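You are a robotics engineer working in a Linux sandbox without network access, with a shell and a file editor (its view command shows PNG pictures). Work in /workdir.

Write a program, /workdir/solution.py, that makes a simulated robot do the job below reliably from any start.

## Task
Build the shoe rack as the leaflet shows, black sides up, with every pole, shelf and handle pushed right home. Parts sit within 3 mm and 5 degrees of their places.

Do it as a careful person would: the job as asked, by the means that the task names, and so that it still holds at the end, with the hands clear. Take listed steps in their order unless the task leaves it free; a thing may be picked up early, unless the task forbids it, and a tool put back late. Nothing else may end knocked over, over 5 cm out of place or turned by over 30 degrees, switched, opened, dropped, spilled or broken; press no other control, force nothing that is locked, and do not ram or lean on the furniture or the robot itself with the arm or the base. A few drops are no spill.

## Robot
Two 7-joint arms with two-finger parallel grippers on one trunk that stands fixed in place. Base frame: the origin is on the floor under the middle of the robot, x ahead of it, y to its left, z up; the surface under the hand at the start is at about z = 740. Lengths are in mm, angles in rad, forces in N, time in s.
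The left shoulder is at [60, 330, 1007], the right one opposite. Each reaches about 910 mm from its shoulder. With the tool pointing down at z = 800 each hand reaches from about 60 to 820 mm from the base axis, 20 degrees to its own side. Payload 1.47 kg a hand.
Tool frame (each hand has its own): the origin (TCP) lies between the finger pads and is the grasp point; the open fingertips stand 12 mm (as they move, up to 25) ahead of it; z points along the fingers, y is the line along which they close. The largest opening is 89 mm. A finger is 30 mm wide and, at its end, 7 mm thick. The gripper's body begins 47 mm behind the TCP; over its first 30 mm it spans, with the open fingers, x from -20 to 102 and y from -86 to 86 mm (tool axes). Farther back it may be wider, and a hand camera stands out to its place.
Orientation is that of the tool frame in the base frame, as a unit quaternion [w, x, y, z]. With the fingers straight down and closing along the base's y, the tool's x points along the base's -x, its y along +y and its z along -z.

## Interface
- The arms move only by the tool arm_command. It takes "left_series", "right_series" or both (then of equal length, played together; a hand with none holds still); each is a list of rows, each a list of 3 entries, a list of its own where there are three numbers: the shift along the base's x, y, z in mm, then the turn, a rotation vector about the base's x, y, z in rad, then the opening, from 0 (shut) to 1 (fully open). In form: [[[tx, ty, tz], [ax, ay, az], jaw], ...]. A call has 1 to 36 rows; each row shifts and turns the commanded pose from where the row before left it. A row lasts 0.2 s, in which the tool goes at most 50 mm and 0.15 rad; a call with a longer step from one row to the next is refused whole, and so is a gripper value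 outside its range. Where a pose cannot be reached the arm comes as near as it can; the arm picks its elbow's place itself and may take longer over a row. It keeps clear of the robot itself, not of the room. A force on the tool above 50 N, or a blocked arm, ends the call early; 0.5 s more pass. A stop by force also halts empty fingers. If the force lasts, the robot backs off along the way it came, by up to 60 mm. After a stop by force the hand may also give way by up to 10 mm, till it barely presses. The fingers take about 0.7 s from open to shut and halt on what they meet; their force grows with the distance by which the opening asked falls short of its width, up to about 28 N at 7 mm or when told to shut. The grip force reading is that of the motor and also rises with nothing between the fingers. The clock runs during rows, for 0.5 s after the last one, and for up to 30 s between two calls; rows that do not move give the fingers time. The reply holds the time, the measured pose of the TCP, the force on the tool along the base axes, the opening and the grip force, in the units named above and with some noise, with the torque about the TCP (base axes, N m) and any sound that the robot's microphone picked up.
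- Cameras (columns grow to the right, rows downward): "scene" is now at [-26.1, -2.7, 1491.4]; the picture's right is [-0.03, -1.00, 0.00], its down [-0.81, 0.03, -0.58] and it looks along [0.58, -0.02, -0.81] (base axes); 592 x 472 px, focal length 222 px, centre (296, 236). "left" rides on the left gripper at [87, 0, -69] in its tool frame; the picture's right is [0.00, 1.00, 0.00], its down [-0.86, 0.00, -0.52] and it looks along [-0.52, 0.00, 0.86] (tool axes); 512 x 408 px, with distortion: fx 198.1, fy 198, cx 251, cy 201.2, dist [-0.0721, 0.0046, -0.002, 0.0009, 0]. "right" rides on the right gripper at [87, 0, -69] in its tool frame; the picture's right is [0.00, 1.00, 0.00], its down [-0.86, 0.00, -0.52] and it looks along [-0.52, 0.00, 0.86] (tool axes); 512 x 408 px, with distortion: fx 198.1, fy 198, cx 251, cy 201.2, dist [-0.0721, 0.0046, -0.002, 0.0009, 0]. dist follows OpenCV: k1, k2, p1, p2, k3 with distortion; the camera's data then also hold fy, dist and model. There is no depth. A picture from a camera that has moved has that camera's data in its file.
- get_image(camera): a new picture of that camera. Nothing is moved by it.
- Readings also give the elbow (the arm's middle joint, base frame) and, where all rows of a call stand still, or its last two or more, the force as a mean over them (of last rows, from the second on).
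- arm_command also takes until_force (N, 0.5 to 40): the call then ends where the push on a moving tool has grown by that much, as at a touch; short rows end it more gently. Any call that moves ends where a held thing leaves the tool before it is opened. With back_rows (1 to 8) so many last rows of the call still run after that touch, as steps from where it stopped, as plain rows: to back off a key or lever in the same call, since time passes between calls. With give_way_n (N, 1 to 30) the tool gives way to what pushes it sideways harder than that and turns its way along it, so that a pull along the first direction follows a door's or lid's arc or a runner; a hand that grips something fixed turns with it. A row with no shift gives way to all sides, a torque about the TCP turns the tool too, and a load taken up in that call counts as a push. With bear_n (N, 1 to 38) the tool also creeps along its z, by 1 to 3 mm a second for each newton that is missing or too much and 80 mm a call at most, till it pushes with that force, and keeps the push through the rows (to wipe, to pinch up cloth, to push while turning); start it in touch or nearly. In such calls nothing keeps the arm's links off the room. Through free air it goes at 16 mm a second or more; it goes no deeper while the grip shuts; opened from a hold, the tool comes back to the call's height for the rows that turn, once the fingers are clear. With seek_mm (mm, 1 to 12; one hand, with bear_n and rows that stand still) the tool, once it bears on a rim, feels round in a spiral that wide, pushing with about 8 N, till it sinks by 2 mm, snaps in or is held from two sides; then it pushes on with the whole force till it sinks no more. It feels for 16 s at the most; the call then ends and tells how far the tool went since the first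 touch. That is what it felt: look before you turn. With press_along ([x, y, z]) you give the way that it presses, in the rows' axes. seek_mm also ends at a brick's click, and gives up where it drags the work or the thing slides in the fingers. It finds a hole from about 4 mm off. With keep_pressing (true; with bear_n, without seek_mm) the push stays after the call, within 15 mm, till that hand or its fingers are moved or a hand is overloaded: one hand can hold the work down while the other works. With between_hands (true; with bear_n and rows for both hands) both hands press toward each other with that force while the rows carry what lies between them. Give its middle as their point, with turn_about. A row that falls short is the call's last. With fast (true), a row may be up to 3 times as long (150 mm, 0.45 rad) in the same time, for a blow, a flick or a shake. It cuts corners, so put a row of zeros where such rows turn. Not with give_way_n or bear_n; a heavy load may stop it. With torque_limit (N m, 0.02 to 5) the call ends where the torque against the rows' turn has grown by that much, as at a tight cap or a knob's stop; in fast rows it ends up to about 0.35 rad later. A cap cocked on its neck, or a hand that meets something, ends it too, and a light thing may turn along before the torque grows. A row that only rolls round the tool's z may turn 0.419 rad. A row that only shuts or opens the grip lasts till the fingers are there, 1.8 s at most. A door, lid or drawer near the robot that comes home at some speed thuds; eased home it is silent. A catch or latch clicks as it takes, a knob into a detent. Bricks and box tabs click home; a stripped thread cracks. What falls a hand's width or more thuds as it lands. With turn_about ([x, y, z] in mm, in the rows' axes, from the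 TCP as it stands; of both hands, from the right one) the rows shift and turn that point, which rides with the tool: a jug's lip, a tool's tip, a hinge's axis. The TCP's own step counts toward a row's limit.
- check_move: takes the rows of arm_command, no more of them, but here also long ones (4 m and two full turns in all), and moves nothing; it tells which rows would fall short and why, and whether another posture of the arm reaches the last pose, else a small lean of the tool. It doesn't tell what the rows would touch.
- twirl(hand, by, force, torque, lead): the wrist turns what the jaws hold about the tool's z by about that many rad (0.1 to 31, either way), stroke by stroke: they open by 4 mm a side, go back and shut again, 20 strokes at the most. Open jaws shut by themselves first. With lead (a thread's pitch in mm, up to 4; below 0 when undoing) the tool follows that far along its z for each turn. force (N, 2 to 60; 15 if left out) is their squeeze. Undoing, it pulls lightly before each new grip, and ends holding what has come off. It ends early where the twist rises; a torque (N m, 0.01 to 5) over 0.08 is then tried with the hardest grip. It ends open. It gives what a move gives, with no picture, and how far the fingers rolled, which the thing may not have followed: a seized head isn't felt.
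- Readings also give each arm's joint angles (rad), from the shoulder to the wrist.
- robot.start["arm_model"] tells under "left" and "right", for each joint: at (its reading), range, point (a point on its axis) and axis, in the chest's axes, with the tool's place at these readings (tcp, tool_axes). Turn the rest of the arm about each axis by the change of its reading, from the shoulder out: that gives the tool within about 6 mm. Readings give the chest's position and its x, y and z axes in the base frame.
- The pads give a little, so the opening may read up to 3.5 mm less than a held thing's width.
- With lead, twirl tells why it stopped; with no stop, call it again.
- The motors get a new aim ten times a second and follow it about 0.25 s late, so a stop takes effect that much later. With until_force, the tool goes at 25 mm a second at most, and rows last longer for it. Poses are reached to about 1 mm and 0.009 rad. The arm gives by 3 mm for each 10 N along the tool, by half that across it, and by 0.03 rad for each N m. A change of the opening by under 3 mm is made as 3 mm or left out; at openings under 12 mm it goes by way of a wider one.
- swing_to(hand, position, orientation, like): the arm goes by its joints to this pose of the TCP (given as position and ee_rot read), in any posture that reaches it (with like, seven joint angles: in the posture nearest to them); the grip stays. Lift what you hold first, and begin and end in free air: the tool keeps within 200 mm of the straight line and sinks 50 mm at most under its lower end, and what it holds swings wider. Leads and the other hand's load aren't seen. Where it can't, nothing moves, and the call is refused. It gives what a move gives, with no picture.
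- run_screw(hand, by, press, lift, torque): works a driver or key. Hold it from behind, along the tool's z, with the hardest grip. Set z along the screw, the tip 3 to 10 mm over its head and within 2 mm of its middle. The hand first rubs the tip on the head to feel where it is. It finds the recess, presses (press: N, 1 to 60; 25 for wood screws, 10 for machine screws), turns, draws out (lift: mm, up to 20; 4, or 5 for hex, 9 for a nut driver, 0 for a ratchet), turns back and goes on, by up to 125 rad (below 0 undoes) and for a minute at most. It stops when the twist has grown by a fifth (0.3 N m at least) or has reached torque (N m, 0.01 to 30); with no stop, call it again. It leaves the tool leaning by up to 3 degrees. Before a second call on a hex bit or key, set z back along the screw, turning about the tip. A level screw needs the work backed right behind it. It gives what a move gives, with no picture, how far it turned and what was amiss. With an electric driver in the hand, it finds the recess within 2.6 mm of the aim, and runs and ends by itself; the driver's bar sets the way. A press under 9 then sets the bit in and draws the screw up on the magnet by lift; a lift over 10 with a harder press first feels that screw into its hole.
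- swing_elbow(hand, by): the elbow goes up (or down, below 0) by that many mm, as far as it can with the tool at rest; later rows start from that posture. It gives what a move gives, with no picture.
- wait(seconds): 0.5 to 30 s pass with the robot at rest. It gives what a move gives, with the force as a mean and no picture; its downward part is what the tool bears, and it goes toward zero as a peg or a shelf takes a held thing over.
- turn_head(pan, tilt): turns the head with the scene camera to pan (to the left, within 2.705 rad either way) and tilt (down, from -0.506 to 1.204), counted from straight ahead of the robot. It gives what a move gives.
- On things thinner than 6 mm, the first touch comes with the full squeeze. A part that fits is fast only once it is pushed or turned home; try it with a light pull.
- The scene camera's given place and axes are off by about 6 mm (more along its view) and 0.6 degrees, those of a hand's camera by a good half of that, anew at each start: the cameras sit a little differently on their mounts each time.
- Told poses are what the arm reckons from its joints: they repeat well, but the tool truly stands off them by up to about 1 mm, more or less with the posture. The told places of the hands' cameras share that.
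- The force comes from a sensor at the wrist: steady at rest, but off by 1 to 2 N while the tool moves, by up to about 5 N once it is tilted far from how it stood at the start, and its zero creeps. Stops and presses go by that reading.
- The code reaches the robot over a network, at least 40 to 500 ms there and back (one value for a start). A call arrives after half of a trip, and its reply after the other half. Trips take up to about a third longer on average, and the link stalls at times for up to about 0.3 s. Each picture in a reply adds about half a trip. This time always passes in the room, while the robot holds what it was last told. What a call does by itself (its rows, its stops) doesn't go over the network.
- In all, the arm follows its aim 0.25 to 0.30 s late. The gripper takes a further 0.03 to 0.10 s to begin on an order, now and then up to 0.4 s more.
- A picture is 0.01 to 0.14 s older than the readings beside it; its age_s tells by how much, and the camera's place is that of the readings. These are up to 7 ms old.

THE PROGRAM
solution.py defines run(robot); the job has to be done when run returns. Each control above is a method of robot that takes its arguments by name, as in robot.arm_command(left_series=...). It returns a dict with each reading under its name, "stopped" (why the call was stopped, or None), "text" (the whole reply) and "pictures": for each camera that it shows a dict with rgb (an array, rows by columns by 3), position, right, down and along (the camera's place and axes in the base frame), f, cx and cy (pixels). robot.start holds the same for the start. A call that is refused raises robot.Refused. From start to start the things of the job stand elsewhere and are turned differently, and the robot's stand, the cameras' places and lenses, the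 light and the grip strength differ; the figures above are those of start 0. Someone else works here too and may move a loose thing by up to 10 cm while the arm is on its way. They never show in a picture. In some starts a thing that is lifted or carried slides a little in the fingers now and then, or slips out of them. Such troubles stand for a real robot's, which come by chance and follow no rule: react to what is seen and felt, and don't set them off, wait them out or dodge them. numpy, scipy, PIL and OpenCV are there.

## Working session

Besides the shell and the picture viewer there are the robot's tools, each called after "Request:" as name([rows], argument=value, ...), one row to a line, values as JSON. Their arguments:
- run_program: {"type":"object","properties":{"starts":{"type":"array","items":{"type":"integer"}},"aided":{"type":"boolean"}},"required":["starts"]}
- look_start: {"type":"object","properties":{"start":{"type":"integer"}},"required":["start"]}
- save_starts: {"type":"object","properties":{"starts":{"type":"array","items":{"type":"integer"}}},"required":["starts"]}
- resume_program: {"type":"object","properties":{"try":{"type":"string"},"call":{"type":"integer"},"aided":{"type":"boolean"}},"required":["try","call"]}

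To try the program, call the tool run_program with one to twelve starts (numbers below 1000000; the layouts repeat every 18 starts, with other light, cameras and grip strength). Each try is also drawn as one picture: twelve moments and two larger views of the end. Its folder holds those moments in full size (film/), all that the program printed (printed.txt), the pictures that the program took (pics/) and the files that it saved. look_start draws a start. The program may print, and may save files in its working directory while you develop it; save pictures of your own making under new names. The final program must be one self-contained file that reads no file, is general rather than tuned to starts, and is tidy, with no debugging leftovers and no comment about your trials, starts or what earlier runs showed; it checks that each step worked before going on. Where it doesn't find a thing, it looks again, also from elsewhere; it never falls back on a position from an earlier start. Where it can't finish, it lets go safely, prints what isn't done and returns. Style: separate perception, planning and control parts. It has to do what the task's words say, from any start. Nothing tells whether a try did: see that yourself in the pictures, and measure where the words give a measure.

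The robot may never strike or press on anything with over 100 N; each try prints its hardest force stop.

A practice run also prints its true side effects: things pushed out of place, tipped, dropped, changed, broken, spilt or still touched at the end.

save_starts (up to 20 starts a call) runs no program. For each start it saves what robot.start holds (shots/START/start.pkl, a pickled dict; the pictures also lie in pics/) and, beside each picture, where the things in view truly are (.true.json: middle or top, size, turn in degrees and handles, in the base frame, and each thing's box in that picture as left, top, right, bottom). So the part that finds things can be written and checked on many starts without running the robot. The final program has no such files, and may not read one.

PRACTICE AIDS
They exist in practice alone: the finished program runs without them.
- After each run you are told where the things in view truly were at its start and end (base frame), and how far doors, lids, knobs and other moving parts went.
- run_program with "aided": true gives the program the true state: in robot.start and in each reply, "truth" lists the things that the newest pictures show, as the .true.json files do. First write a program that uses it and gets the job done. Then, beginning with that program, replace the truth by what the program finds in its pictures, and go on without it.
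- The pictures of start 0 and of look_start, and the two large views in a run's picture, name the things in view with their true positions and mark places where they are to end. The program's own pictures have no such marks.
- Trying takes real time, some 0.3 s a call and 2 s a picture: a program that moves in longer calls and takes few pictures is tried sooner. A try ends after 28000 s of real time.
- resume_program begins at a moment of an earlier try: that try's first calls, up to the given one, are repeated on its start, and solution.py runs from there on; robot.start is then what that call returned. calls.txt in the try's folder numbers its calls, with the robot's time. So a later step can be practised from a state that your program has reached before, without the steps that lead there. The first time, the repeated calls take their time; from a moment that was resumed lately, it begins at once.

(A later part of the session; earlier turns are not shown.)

Request:
run_program(starts=[5,19,13,4,6,8,9,10,12,14,15,16], aided=true)

```text
start 5: the program ran to its end; ended at 1212 s after 716 calls; force stops 0; side effects: none; picture: runs/042_start5/film.png
truly, at the start (base frame, mm): cloth shelf middle [486.0, -18.0, 763.0], turned -89.0 degrees; cloth shelf middle [475.0, 455.0, 763.0], turned 0.0 degrees; cloth shelf middle [662.0, -508.0, 763.0], turned -179.0 degrees; steel pole middle [648.0, 176.0, 825.0], turned -90.0 degrees; steel pole middle [650.0, 125.0, 825.0], turned -90.0 degrees; steel pole middle [648.0, 78.0, 825.0], turned -90.0 degrees; steel pole middle [648.0, 27.0, 825.0], turned -90.0 degrees; sleeved panel middle [562.0, 248.0, 812.0], turned -97.0 degrees; sleeved panel middle [480.0, -287.0, 812.0], turned -85.0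 degrees; steel pole middle [648.0, -23.0, 825.0], turned -90.0 degrees; steel pole middle [650.0, -71.0, 825.0], turned -90.0 degrees; steel pole middle [651.0, -125.0, 825.0], turned -90.0 degrees; steel pole middle [651.0, -173.0, 825.0], turned -90.0 degrees; sleeved panel middle [568.0, 298.0, 812.0], turned -97.0 degrees; sleeved panel middle [485.0, -336.0, 812.0], turned -85.0 degrees; rack handle middle [301.0, 123.0, 748.0], turned 3.0 degrees
truly, at the end (base frame, mm): cloth shelf middle [487.0, -17.0, 763.0], turned -89.0 degrees; cloth shelf middle [487.0, -17.0, 934.0], turned -89.0 degrees; cloth shelf middle [486.0, -17.0, 1105.0], turned -89.0 degrees; sleeved panel middle [483.0, 185.0, 846.0], turned -89.0 degrees; sleeved panel middle [491.0, -220.0, 846.0], turned -89.0 degrees; steel pole middle [389.0, -222.0, 1019.0], turned -91.0 degrees; sleeved panel middle [482.0, 185.0, 1017.0], turned -89.0 degrees; sleeved panel middle [491.0, -218.0, 1017.0], turned -89.0 degrees; rack handle middle [482.0, 185.0, 1152.0], turned 91.0 degrees; rack handle middle [490.0, -220.0, 1151.0], turned -89.0 degrees
(step 16 call 503) shelf 3: the rack had moved
NOT DONE []
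calls 716 clock 1211.8 cpu 24

start 19: the program ran to its end; ended at 973 s after 651 calls; force stops 0; side effects: none; picture: runs/042_start19/film.png
truly, at the start (base frame, mm): cloth shelf middle [529.0, -8.0, 763.0], turned -88.0 degrees; cloth shelf middle [494.0, 447.0, 763.0], turned 0.0 degrees; cloth shelf middle [534.0, -512.0, 763.0], turned 0.0 degrees; steel pole middle [695.0, 181.0, 825.0], turned -92.0 degrees; steel pole middle [696.0, 131.0, 825.0], turned -92.0 degrees; steel pole middle [692.0, 83.0, 825.0], turned -92.0 degrees; steel pole middle [690.0, 33.0, 825.0], turned -92.0 degrees; sleeved panel middle [543.0, 250.0, 812.0], turned -90.0 degrees; sleeved panel middle [654.0, -283.0, 812.0], turned -83.0 degrees; steel pole middle [689.0, -17.0, 825.0], turned -92.0 degrees; steel pole middle [690.0, -65.0, 825.0], turned -92.0 degrees; steel pole middle [689.0, -119.0, 825.0], turned -92.0 degrees; steel pole middle [687.0, -167.0, 825.0], turned -92.0 degrees; sleeved panel middle [543.0, 300.0, 812.0], turned -90.0 degrees; sleeved panel middle [660.0, -333.0, 812.0], turned -83.0 degrees; rack handle middle [346.0, 129.0, 748.0], turned 3.0 degrees
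truly, at the end (base frame, mm): cloth shelf middle [531.0, 7.0, 763.0], turned -88.0 degrees; cloth shelf middle [531.0, 8.0, 935.0], turned -88.0 degrees; cloth shelf middle [530.0, 9.0, 1106.0], turned 92.0 degrees; sleeved panel middle [522.0, 211.0, 846.0], turned -88.0 degrees; sleeved panel middle [539.0, -194.0, 846.0], turned -88.0 degrees; steel pole middle [640.0, -191.0, 849.0], turned -152.0 degrees; steel pole middle [437.0, -198.0, 1022.0], turned -79.0 degrees; sleeved panel middle [523.0, 211.0, 1017.0], turned -88.0 degrees; sleeved panel middle [539.0, -193.0, 1019.0], turned -88.0 degrees; rack handle middle [524.0, 173.0, 1128.0], turned -88.0 degrees; rack handle middle [347.0, -142.0, 748.0], turned 3.0 degrees
(step 17 call 624) left handle: the part was not under the fingers that were to press it
(step 17 call 629) left handle: the part was not under the fingers that were to press it
(step 17 call 634) left handle: the part was not under the fingers that were to press it
(step 17 call 640) left handle: the part was not under the fingers that were to press it
(step 17 call 647) left handle: the part was not under the fingers that were to press it
NOT DONE ['left handle']
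calls 651 clock 972.9 cpu 22

start 13: the program ran to its end; ended at 821 s after 479 calls; force stops 0; side effects: none; picture: runs/042_start13/film.png
truly, at the start (base frame, mm): cloth shelf middle [510.0, -30.0, 763.0], turned -94.0 degrees; cloth shelf middle [441.0, 461.0, 763.0], turned 2.0 degrees; cloth shelf middle [454.0, -497.0, 763.0], turned 0.0 degrees; steel pole middle [676.0, 124.0, 825.0], turned -82.0 degrees; steel pole middle [686.0, 74.0, 825.0], turned -82.0 degrees; steel pole middle [690.0, 27.0, 825.0], turned -82.0 degrees; steel pole middle [696.0, -23.0, 825.0], turned -82.0 degrees; sleeved panel middle [487.0, 245.0, 812.0], turned -99.0 degrees; sleeved panel middle [612.0, -294.0, 812.0], turned -86.0 degrees; steel pole middle [703.0, -73.0, 825.0], turned -82.0 degrees; steel pole middle [712.0, -120.0, 825.0], turned -82.0 degrees; steel pole middle [721.0, -173.0, 825.0], turned -82.0 degrees; steel pole middle [727.0, -221.0, 825.0], turned -82.0 degrees; sleeved panel middle [494.0, 294.0, 812.0], turned -99.0 degrees; sleeved panel middle [615.0, -344.0, 812.0], turned -86.0 degrees; rack handle middle [286.0, 122.0, 748.0], turned -9.0 degrees
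truly, at the end (base frame, mm): cloth shelf middle [512.0, -31.0, 763.0], turned -93.0 degrees; cloth shelf middle [512.0, -31.0, 935.0], turned -93.0 degrees; cloth shelf middle [454.0, -497.0, 763.0], turned 0.0 degrees; steel pole middle [625.0, 165.0, 1023.0], turned -81.0 degrees; steel pole middle [422.0, 176.0, 1023.0], turned -84.0 degrees; sleeved panel middle [524.0, 172.0, 846.0], turned -93.0 degrees; sleeved panel middle [500.0, -233.0, 846.0], turned -93.0 degrees; steel pole middle [602.0, -239.0, 848.0], turned -140.0 degrees; steel pole middle [399.0, -228.0, 1020.0], turned -128.0 degrees; steel pole middle [602.0, -240.0, 1020.0], turned -82.0 degrees; sleeved panel middle [494.0, 294.0, 812.0], turned -99.0 degrees; sleeved panel middle [615.0, -345.0, 812.0], turned -85.0 degrees; rack handle middle [286.0, 122.0, 748.0], turned -9.0 degrees; rack handle middle [315.0, -124.0, 748.0], turned 5.0 degrees
(step 14 call 449) right panel on shelf 2: the panel did not slide down the poles
(step 14 call 455) right panel on shelf 2: the panel did not slide down the poles
(step 14 call 460) right panel on shelf 2: the panel did not slide down the poles
(step 14 call 465) right panel on shelf 2: the panel did not slide down the poles
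(step 14 call 473) right panel on shelf 2: the panel did not slide down the poles
NOT DONE ['right panel on shelf 2']
calls 479 clock 820.5 cpu 17

start 4: the program ran to its end; ended at 1080 s after 715 calls; force stops 0; side effects: none; picture: runs/042_start4/film.png
truly, at the start (base frame, mm): cloth shelf middle [484.0, -45.0, 763.0], turned -90.0 degrees; cloth shelf middle [479.0, 466.0, 763.0], turned 1.0 degrees; cloth shelf middle [490.0, -511.0, 763.0], turned 0.0 degrees; steel pole middle [683.0, 124.0, 825.0], turned -93.0 degrees; steel pole middle [683.0, 73.0, 825.0], turned -92.0 degrees; steel pole middle [678.0, 26.0, 825.0], turned -92.0 degrees; steel pole middle [676.0, -25.0, 825.0], turned -92.0 degrees; sleeved panel middle [494.0, 240.0, 812.0], turned -98.0 degrees; sleeved panel middle [458.0, -301.0, 812.0], turned -91.0 degrees; steel pole middle [674.0, -75.0, 825.0], turned -92.0 degrees; steel pole middle [675.0, -123.0, 825.0], turned -92.0 degrees; steel pole middle [674.0, -177.0, 825.0], turned -93.0 degrees; steel pole middle [672.0, -225.0, 825.0], turned -92.0 degrees; sleeved panel middle [501.0, 290.0, 812.0], turned -98.0 degrees; sleeved panel middle [457.0, -351.0, 812.0], turned -91.0 degrees; rack handle middle [294.0, 97.0, 748.0], turned -4.0 degrees
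truly, at the end (base frame, mm): cloth shelf middle [486.0, -47.0, 763.0], turned -90.0 degrees; cloth shelf middle [486.0, -47.0, 934.0], turned -90.0 degrees; cloth shelf middle [485.0, -47.0, 1105.0], turned 90.0 degrees; sleeved panel middle [486.0, 156.0, 846.0], turned -90.0 degrees; sleeved panel middle [486.0, -249.0, 846.0], turned -90.0 degrees; sleeved panel middle [485.0, 155.0, 1017.0], turned -90.0 degrees; sleeved panel middle [486.0, -248.0, 1017.0], turned -90.0 degrees; rack handle middle [485.0, 155.0, 1152.0], turned 90.0 degrees; rack handle middle [486.0, -250.0, 1151.0], turned -90.0 degrees
NOT DONE []
calls 715 clock 1079.9 cpu 23

start 6: the program ran to its end; ended at 1285 s after 733 calls; force stops 0; side effects: none; picture: runs/042_start6/film.png
truly, at the start (base frame, mm): cloth shelf middle [480.0, -13.0, 763.0], turned -92.0 degrees; cloth shelf middle [468.0, 462.0, 763.0], turned -2.0 degrees; cloth shelf middle [446.0, -478.0, 763.0], turned 1.0 degrees; steel pole middle [699.0, 145.0, 825.0], turned -92.0 degrees; steel pole middle [700.0, 95.0, 825.0], turned -92.0 degrees; steel pole middle [697.0, 48.0, 825.0], turned -92.0 degrees; steel pole middle [695.0, -3.0, 825.0], turned -92.0 degrees; sleeved panel middle [519.0, 245.0, 812.0], turned -86.0 degrees; sleeved panel middle [505.0, -272.0, 812.0], turned -86.0 degrees; steel pole middle [694.0, -53.0, 825.0], turned -92.0 degrees; steel pole middle [695.0, -101.0, 825.0], turned -92.0 degrees; steel pole middle [695.0, -155.0, 825.0], turned -92.0 degrees; steel pole middle [693.0, -203.0, 825.0], turned -92.0 degrees; sleeved panel middle [516.0, 294.0, 812.0], turned -86.0 degrees; sleeved panel middle [509.0, -322.0, 812.0], turned -86.0 degrees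; rack handle middle [297.0, 164.0, 748.0], turned 0.0 degrees
truly, at the end (base frame, mm): cloth shelf middle [484.0, -16.0, 763.0], turned -92.0 degrees; cloth shelf middle [484.0, -16.0, 934.0], turned -92.0 degrees; cloth shelf middle [483.0, -16.0, 1105.0], turned 88.0 degrees; sleeved panel middle [490.0, 186.0, 846.0], turned -92.0 degrees; sleeved panel middle [478.0, -218.0, 846.0], turned -92.0 degrees; sleeved panel middle [490.0, 185.0, 1017.0], turned -92.0 degrees; sleeved panel middle [477.0, -217.0, 1017.0], turned -92.0 degrees; rack handle middle [489.0, 186.0, 1152.0], turned 88.0 degrees; rack handle middle [477.0, -219.0, 1151.0], turned -92.0 degrees
(step 15 call 489) left panel on shelf 2: the panel did not slide down the poles
NOT DONE []
calls 733 clock 1284.5 cpu 24

start 8: the program ran to its end; ended at 1294 s after 731 calls; force stops 0; side effects: none; picture: runs/042_start8/film.png
truly, at the start (base frame, mm): cloth shelf middle [476.0, -22.0, 763.0], turned -90.0 degrees; cloth shelf middle [481.0, 455.0, 763.0], turned -178.0 degrees; cloth shelf middle [501.0, -504.0, 763.0], turned 2.0 degrees; steel pole middle [715.0, 141.0, 825.0], turned -98.0 degrees; steel pole middle [710.0, 90.0, 825.0], turned -98.0 degrees; steel pole middle [701.0, 44.0, 825.0], turned -98.0 degrees; steel pole middle [694.0, -7.0, 825.0], turned -98.0 degrees; sleeved panel middle [475.0, 251.0, 812.0], turned -92.0 degrees; sleeved panel middle [551.0, -276.0, 812.0], turned -89.0 degrees; steel pole middle [687.0, -56.0, 825.0], turned -98.0 degrees; steel pole middle [683.0, -104.0, 825.0], turned -98.0 degrees; steel pole middle [677.0, -158.0, 825.0], turned -98.0 degrees; steel pole middle [670.0, -205.0, 825.0], turned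 -98.0 degrees; sleeved panel middle [476.0, 301.0, 812.0], turned -92.0 degrees; sleeved panel middle [552.0, -326.0, 812.0], turned -89.0 degrees; rack handle middle [285.0, 97.0, 748.0], turned 3.0 degrees
truly, at the end (base frame, mm): cloth shelf middle [478.0, -25.0, 763.0], turned -89.0 degrees; cloth shelf middle [477.0, -26.0, 934.0], turned 91.0 degrees; cloth shelf middle [477.0, -26.0, 1105.0], turned 91.0 degrees; sleeved panel middle [476.0, 177.0, 846.0], turned -89.0 degrees; sleeved panel middle [481.0, -228.0, 846.0], turned -89.0 degrees; steel pole middle [378.0, -229.0, 1019.0], turned -146.0 degrees; sleeved panel middle [475.0, 176.0, 1017.0], turned -89.0 degrees; sleeved panel middle [480.0, -229.0, 1017.0], turned -89.0 degrees; rack handle middle [475.0, 177.0, 1152.0], turned 91.0 degrees; rack handle middle [479.0, -228.0, 1151.0], turned -89.0 degrees
(step 2 call 50) checking the right camera: too few sockets of the base shelf were seen
NOT DONE []
calls 731 clock 1294.0 cpu 25

start 9: the program ran to its end; ended at 1113 s after 740 calls; force stops 0; side effects: none; picture: runs/042_start9/film.png
truly, at the start (base frame, mm): cloth shelf middle [480.0, -70.0, 763.0], turned -90.0 degrees; cloth shelf middle [475.0, 405.0, 763.0], turned 0.0 degrees; cloth shelf middle [462.0, -534.0, 763.0], turned 7.0 degrees; steel pole middle [665.0, 95.0, 825.0], turned -93.0 degrees; steel pole middle [665.0, 44.0, 825.0], turned -93.0 degrees; steel pole middle [660.0, -3.0, 825.0], turned -93.0 degrees; steel pole middle [657.0, -54.0, 825.0], turned -93.0 degrees; sleeved panel middle [555.0, 204.0, 812.0], turned -86.0 degrees; sleeved panel middle [552.0, -315.0, 812.0], turned -91.0 degrees; steel pole middle [655.0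, -104.0, 825.0], turned -93.0 degrees; steel pole middle [655.0, -152.0, 825.0], turned -93.0 degrees; steel pole middle [653.0, -206.0, 825.0], turned -93.0 degrees; steel pole middle [650.0, -254.0, 825.0], turned -93.0 degrees; sleeved panel middle [552.0, 254.0, 812.0], turned -86.0 degrees; sleeved panel middle [551.0, -365.0, 812.0], turned -91.0 degrees; rack handle middle [292.0, 93.0, 748.0], turned -6.0 degrees
truly, at the end (base frame, mm): cloth shelf middle [482.0, -72.0, 763.0], turned -90.0 degrees; cloth shelf middle [482.0, -72.0, 934.0], turned -90.0 degrees; cloth shelf middle [481.0, -72.0, 1105.0], turned 90.0 degrees; sleeved panel middle [481.0, 130.0, 846.0], turned -90.0 degrees; sleeved panel middle [483.0, -275.0, 846.0], turned -89.0 degrees; steel pole middle [382.0, -275.0, 1019.0], turned -96.0 degrees; sleeved panel middle [480.0, 130.0, 1017.0], turned -90.0 degrees; sleeved panel middle [484.0, -274.0, 1017.0], turned -89.0 degrees; rack handle middle [480.0, 130.0, 1152.0], turned 90.0 degrees; rack handle middle [483.0, -275.0, 1151.0], turned -90.0 degrees
(step 7 call 204) right panel on shelf 1: the part slipped out of the right hand
(step 7 call 212) right panel on shelf 1: the part slipped out of the right hand
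NOT DONE []
calls 740 clock 1113.3 cpu 24

start 10: the program ran to its end; ended at 1142 s after 756 calls; force stops 0; side effects: none; picture: runs/042_start10/film.png
truly, at the start (base frame, mm): cloth shelf middle [480.0, -20.0, 763.0], turned -90.0 degrees; cloth shelf middle [446.0, 461.0, 763.0], turned -3.0 degrees; cloth shelf middle [549.0, -495.0, 763.0], turned 0.0 degrees; steel pole middle [695.0, 138.0, 825.0], turned -97.0 degrees; steel pole middle [691.0, 88.0, 825.0], turned -97.0 degrees; steel pole middle [683.0, 41.0, 825.0], turned -97.0 degrees; steel pole middle [677.0, -9.0, 825.0], turned -97.0 degrees; sleeved panel middle [524.0, 239.0, 812.0], turned -97.0 degrees; sleeved panel middle [523.0, -288.0, 812.0], turned -85.0 degrees; steel pole middle [671.0, -59.0, 825.0], turned -97.0 degrees; steel pole middle [668.0, -107.0, 825.0], turned -97.0 degrees; steel pole middle [663.0, -161.0, 825.0], turned -97.0 degrees; steel pole middle [657.0, -208.0, 825.0], turned -97.0 degrees; sleeved panel middle [530.0, 289.0, 812.0], turned -97.0 degrees; sleeved panel middle [527.0, -337.0, 812.0], turned -85.0 degrees; rack handle middle [299.0, 176.0, 748.0], turned -9.0 degrees
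truly, at the end (base frame, mm): cloth shelf middle [484.0, -17.0, 763.0], turned -91.0 degrees; cloth shelf middle [484.0, -16.0, 934.0], turned -91.0 degrees; cloth shelf middle [483.0, -16.0, 1105.0], turned 89.0 degrees; sleeved panel middle [488.0, 186.0, 846.0], turned -92.0 degrees; sleeved panel middle [480.0, -220.0, 846.0], turned -91.0 degrees; steel pole middle [377.0, -217.0, 1019.0], turned -127.0 degrees; sleeved panel middle [487.0, 187.0, 1017.0], turned -91.0 degrees; sleeved panel middle [479.0, -220.0, 1017.0], turned -91.0 degrees; rack handle middle [488.0, 186.0, 1152.0], turned 89.0 degrees; rack handle middle [479.0, -219.0, 1151.0], turned -91.0 degrees
(step 17 call 587) left handle: the handle did not come between the fingers
(step 17 call 625) left handle: the handle did not go into its sockets
NOT DONE []
calls 756 clock 1142.3 cpu 24

start 12: the program ran to its end; ended at 1134 s after 721 calls; force stops 0; side effects: none; picture: runs/042_start12/film.png
truly, at the start (base frame, mm): cloth shelf middle [498.0, 65.0, 763.0], turned -91.0 degrees; cloth shelf middle [472.0, 522.0, 763.0], turned 0.0 degrees; cloth shelf middle [562.0, -409.0, 763.0], turned -178.0 degrees; steel pole middle [717.0, 195.0, 825.0], turned -97.0 degrees; steel pole middle [713.0, 144.0, 825.0], turned -96.0 degrees; steel pole middle [706.0, 97.0, 825.0], turned -96.0 degrees; steel pole middle [700.0, 47.0, 825.0], turned -96.0 degrees; sleeved panel middle [483.0, 327.0, 812.0], turned -91.0 degrees; sleeved panel middle [510.0, -196.0, 812.0], turned -96.0 degrees; steel pole middle [694.0, -3.0, 825.0], turned -96.0 degrees; steel pole middle [692.0, -51.0, 825.0], turned -96.0 degrees; steel pole middle [687.0, -105.0, 825.0],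 turned -97.0 degrees; steel pole middle [681.0, -152.0, 825.0], turned -96.0 degrees; sleeved panel middle [484.0, 377.0, 812.0], turned -91.0 degrees; sleeved panel middle [505.0, -246.0, 812.0], turned -96.0 degrees; rack handle middle [294.0, 208.0, 748.0], turned -1.0 degrees
truly, at the end (base frame, mm): cloth shelf middle [499.0, 64.0, 763.0], turned -90.0 degrees; cloth shelf middle [499.0, 64.0, 934.0], turned -90.0 degrees; cloth shelf middle [499.0, 63.0, 1105.0], turned -90.0 degrees; sleeved panel middle [501.0, 266.0, 846.0], turned -90.0 degrees; sleeved panel middle [499.0, -139.0, 846.0], turned -90.0 degrees; steel pole middle [396.0, -138.0, 1019.0], turned -117.0 degrees; sleeved panel middle [500.0, 266.0, 1017.0], turned -91.0 degrees; sleeved panel middle [498.0, -139.0, 1017.0], turned -91.0 degrees; rack handle middle [500.0, 266.0, 1152.0], turned 90.0 degrees; rack handle middle [497.0, -139.0, 1151.0], turned -90.0 degrees
NOT DONE []
calls 721 clock 1133.5 cpu 24

start 14: the program ran to its end; ended at 496 s after 280 calls; force stops 0; side effects: none; picture: runs/042_start14/film.png
truly, at the start (base frame, mm): cloth shelf middle [488.0, 80.0, 763.0], turned -98.0 degrees; cloth shelf middle [475.0, 555.0, 763.0], turned 0.0 degrees; cloth shelf middle [456.0, -394.0, 763.0], turned 4.0 degrees; steel pole middle [705.0, 163.0, 825.0], turned -94.0 degrees; steel pole middle [704.0, 112.0, 825.0], turned -94.0 degrees; steel pole middle [698.0, 65.0, 825.0], turned -94.0 degrees; steel pole middle [694.0, 15.0, 825.0], turned -94.0 degrees; sleeved panel middle [465.0, 359.0, 812.0], turned -92.0 degrees; sleeved panel middle [484.0, -181.0, 812.0], turned -92.0 degrees; steel pole middle [690.0, -35.0, 825.0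], turned -94.0 degrees; steel pole middle [690.0, -83.0, 825.0], turned -94.0 degrees; steel pole middle [687.0, -137.0, 825.0], turned -94.0 degrees; steel pole middle [683.0, -185.0, 825.0], turned -94.0 degrees; sleeved panel middle [467.0, 409.0, 812.0], turned -92.0 degrees; sleeved panel middle [483.0, -231.0, 812.0], turned -92.0 degrees; rack handle middle [279.0, 196.0, 748.0], turned 0.0 degrees
truly, at the end (base frame, mm): cloth shelf middle [489.0, 79.0, 763.0], turned -97.0 degrees; cloth shelf middle [478.0, 557.0, 763.0], turned 0.0 degrees; cloth shelf middle [456.0, -394.0, 763.0], turned 4.0 degrees; steel pole middle [703.0, 162.0, 825.0], turned -94.0 degrees; steel pole middle [703.0, 112.0, 825.0], turned -94.0 degrees; steel pole middle [615.0, 267.0, 850.0], turned -28.0 degrees; steel pole middle [414.0, 292.0, 850.0], turned -42.0 degrees; sleeved panel middle [515.0, 279.0, 846.0], turned -98.0 degrees; sleeved panel middle [463.0, -122.0, 846.0], turned -97.0 degrees; steel pole middle [363.0, -110.0, 849.0], turned -132.0 degrees; steel pole middle [565.0, -135.0, 849.0], turned -144.0 degrees; steel pole middle [686.0, -138.0, 825.0], turned -94.0 degrees; steel pole middle [683.0, -185.0, 825.0], turned -94.0 degrees; sleeved panel middle [467.0, 409.0, 812.0], turned -92.0 degrees; sleeved panel middle [483.0, -231.0, 812.0], turned -92.0 degrees; rack handle middle [279.0, 196.0, 748.0], turned 0.0 degrees
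(step 9 call 256) shelf 2: the shelf's far end was not seen
(step 9 call 261) shelf 2: the shelf's far end was not seen
(step 9 call 264) shelf 2: the shelf's far end was not seen
(step 9 call 267) shelf 2: the shelf's far end was not seen
(step 9 call 270) shelf 2: the shelf's far end was not seen
NOT DONE ['shelf 2']
calls 280 clock 495.6 cpu 14

start 15: the program ran to its end; ended at 804 s after 526 calls; force stops 0; side effects: none; picture: runs/042_start15/film.png
truly, at the start (base frame, mm): cloth shelf middle [467.0, 98.0, 763.0], turned -91.0 degrees; cloth shelf middle [447.0, 572.0, 763.0], turned 0.0 degrees; cloth shelf middle [556.0, -379.0, 763.0], turned -1.0 degrees; steel pole middle [692.0, 140.0, 825.0], turned -94.0 degrees; steel pole middle [690.0, 89.0, 825.0], turned -94.0 degrees; steel pole middle [684.0, 42.0, 825.0], turned -94.0 degrees; steel pole middle [681.0, -8.0, 825.0], turned -94.0 degrees; sleeved panel middle [514.0, 358.0, 812.0], turned -88.0 degrees; sleeved panel middle [500.0, -185.0, 812.0], turned -90.0 degrees; steel pole middle [677.0, -58.0, 825.0], turned -94.0 degrees; steel pole middle [676.0, -106.0, 825.0], turned -94.0 degrees; steel pole middle [673.0, -160.0, 825.0], turned -95.0 degrees; steel pole middle [669.0, -208.0, 825.0], turned -94.0 degrees; sleeved panel middle [512.0, 408.0, 812.0], turned -88.0 degrees; sleeved panel middle [500.0, -235.0, 812.0], turned -90.0 degrees; rack handle middle [270.0, 186.0, 748.0], turned 1.0 degrees
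truly, at the end (base frame, mm): cloth shelf middle [468.0, 98.0, 763.0], turned -90.0 degrees; cloth shelf middle [469.0, 98.0, 935.0], turned -91.0 degrees; cloth shelf middle [558.0, -380.0, 763.0], turned 0.0 degrees; steel pole middle [572.0, 300.0, 1021.0], turned -81.0 degrees; steel pole middle [369.0, 301.0, 1022.0], turned -29.0 degrees; sleeved panel middle [470.0, 301.0, 846.0], turned -91.0 degrees; sleeved panel middle [467.0, -104.0, 846.0], turned -90.0 degrees; steel pole middle [365.0, -104.0, 1020.0], turned -124.0 degrees; steel pole middle [568.0, -105.0, 1020.0], turned -82.0 degrees; sleeved panel middle [471.0, 301.0, 1018.0], turned -91.0 degrees; sleeved panel middle [466.0, -104.0, 1017.0], turned -90.0 degrees; rack handle middle [270.0, 186.0, 748.0], turned 1.0 degrees; rack handle middle [282.0, -81.0, 748.0], turned -3.0 degrees
(step 16 call 503) shelf 3: the shelf's far end was not seen
(step 16 call 506) shelf 3: the shelf's far end was not seen
(step 16 call 509) shelf 3: the shelf's far end was not seen
(step 16 call 512) shelf 3: the shelf's far end was not seen
(step 16 call 515) shelf 3: the shelf's far end was not seen
NOT DONE ['shelf 3']
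calls 526 clock 803.9 cpu 21

start 16: the program ran to its end; ended at 1163 s after 750 calls; force stops 0; side effects: none; picture: runs/042_start16/film.png
truly, at the start (base frame, mm): cloth shelf middle [480.0, -20.0, 763.0], turned -90.0 degrees; cloth shelf middle [481.0, 435.0, 763.0], turned 1.0 degrees; cloth shelf middle [529.0, -478.0, 763.0], turned 0.0 degrees; steel pole middle [666.0, 167.0, 825.0], turned -87.0 degrees; steel pole middle [671.0, 117.0, 825.0], turned -87.0 degrees; steel pole middle [670.0, 70.0, 825.0], turned -87.0 degrees; steel pole middle [673.0, 19.0, 825.0], turned -87.0 degrees; sleeved panel middle [504.0, 231.0, 812.0], turned -87.0 degrees; sleeved panel middle [492.0, -270.0, 812.0], turned -89.0 degrees; steel pole middle [675.0, -31.0, 825.0], turned -87.0 degrees; steel pole middle [680.0, -79.0, 825.0], turned -87.0 degrees; steel pole middle [683.0, -133.0, 825.0], turned -88.0 degrees; steel pole middle [685.0, -181.0, 825.0], turned -87.0 degrees; sleeved panel middle [502.0, 281.0, 812.0], turned -87.0 degrees; sleeved panel middle [493.0, -320.0, 812.0], turned -89.0 degrees; rack handle middle [307.0, 171.0, 748.0], turned 3.0 degrees
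truly, at the end (base frame, mm): cloth shelf middle [489.0, -21.0, 763.0], turned -92.0 degrees; cloth shelf middle [489.0, -21.0, 934.0], turned -92.0 degrees; cloth shelf middle [488.0, -21.0, 1105.0], turned 88.0 degrees; sleeved panel middle [496.0, 182.0, 846.0], turned -92.0 degrees; sleeved panel middle [483.0, -223.0, 846.0], turned -92.0 degrees; sleeved panel middle [494.0, 181.0, 1017.0], turned -92.0 degrees; sleeved panel middle [483.0, -223.0, 1017.0], turned -92.0 degrees; rack handle middle [494.0, 181.0, 1152.0], turned 88.0 degrees; rack handle middle [482.0, -224.0, 1151.0], turned -92.0 degrees
(step 16 call 502) shelf 3: the part slipped out of the right hand
(step 17 call 623) left handle: the handle did not go into its sockets
NOT DONE []
calls 750 clock 1163.1 cpu 25
```

```bash
cd /workdir; ls; wc -l src/*.py; ls tools tmp | head -100
```

```text
pics
runs
shots
solution.py
src
start0
tmp
tools
  151 src/a_head.py
  397 src/b_see.py
  248 src/c_plan.py
  167 src/d_move.py
  105 src/dev.py
  549 src/e_job.py
    5 src/f_run.py
 1622 total
tmp:
a.png
a.py
b.png
bl.py
c.png
corr0.npy
h.py
h1.py
hb.py
hs.py
m0.png
m1.png
o.png
pl.py
pl2.py
src_bak1
t.py
t1.py
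t2.py
t3.py
t4.py
t5.py
t6.py
t7.py
vis.py
vis2.py
w.py
x.py
x_grip.py

tools:
cam.py
explib.py
kin.py
layouts.py
lg.py
mk.py
sim.py
t.py
up.py
```

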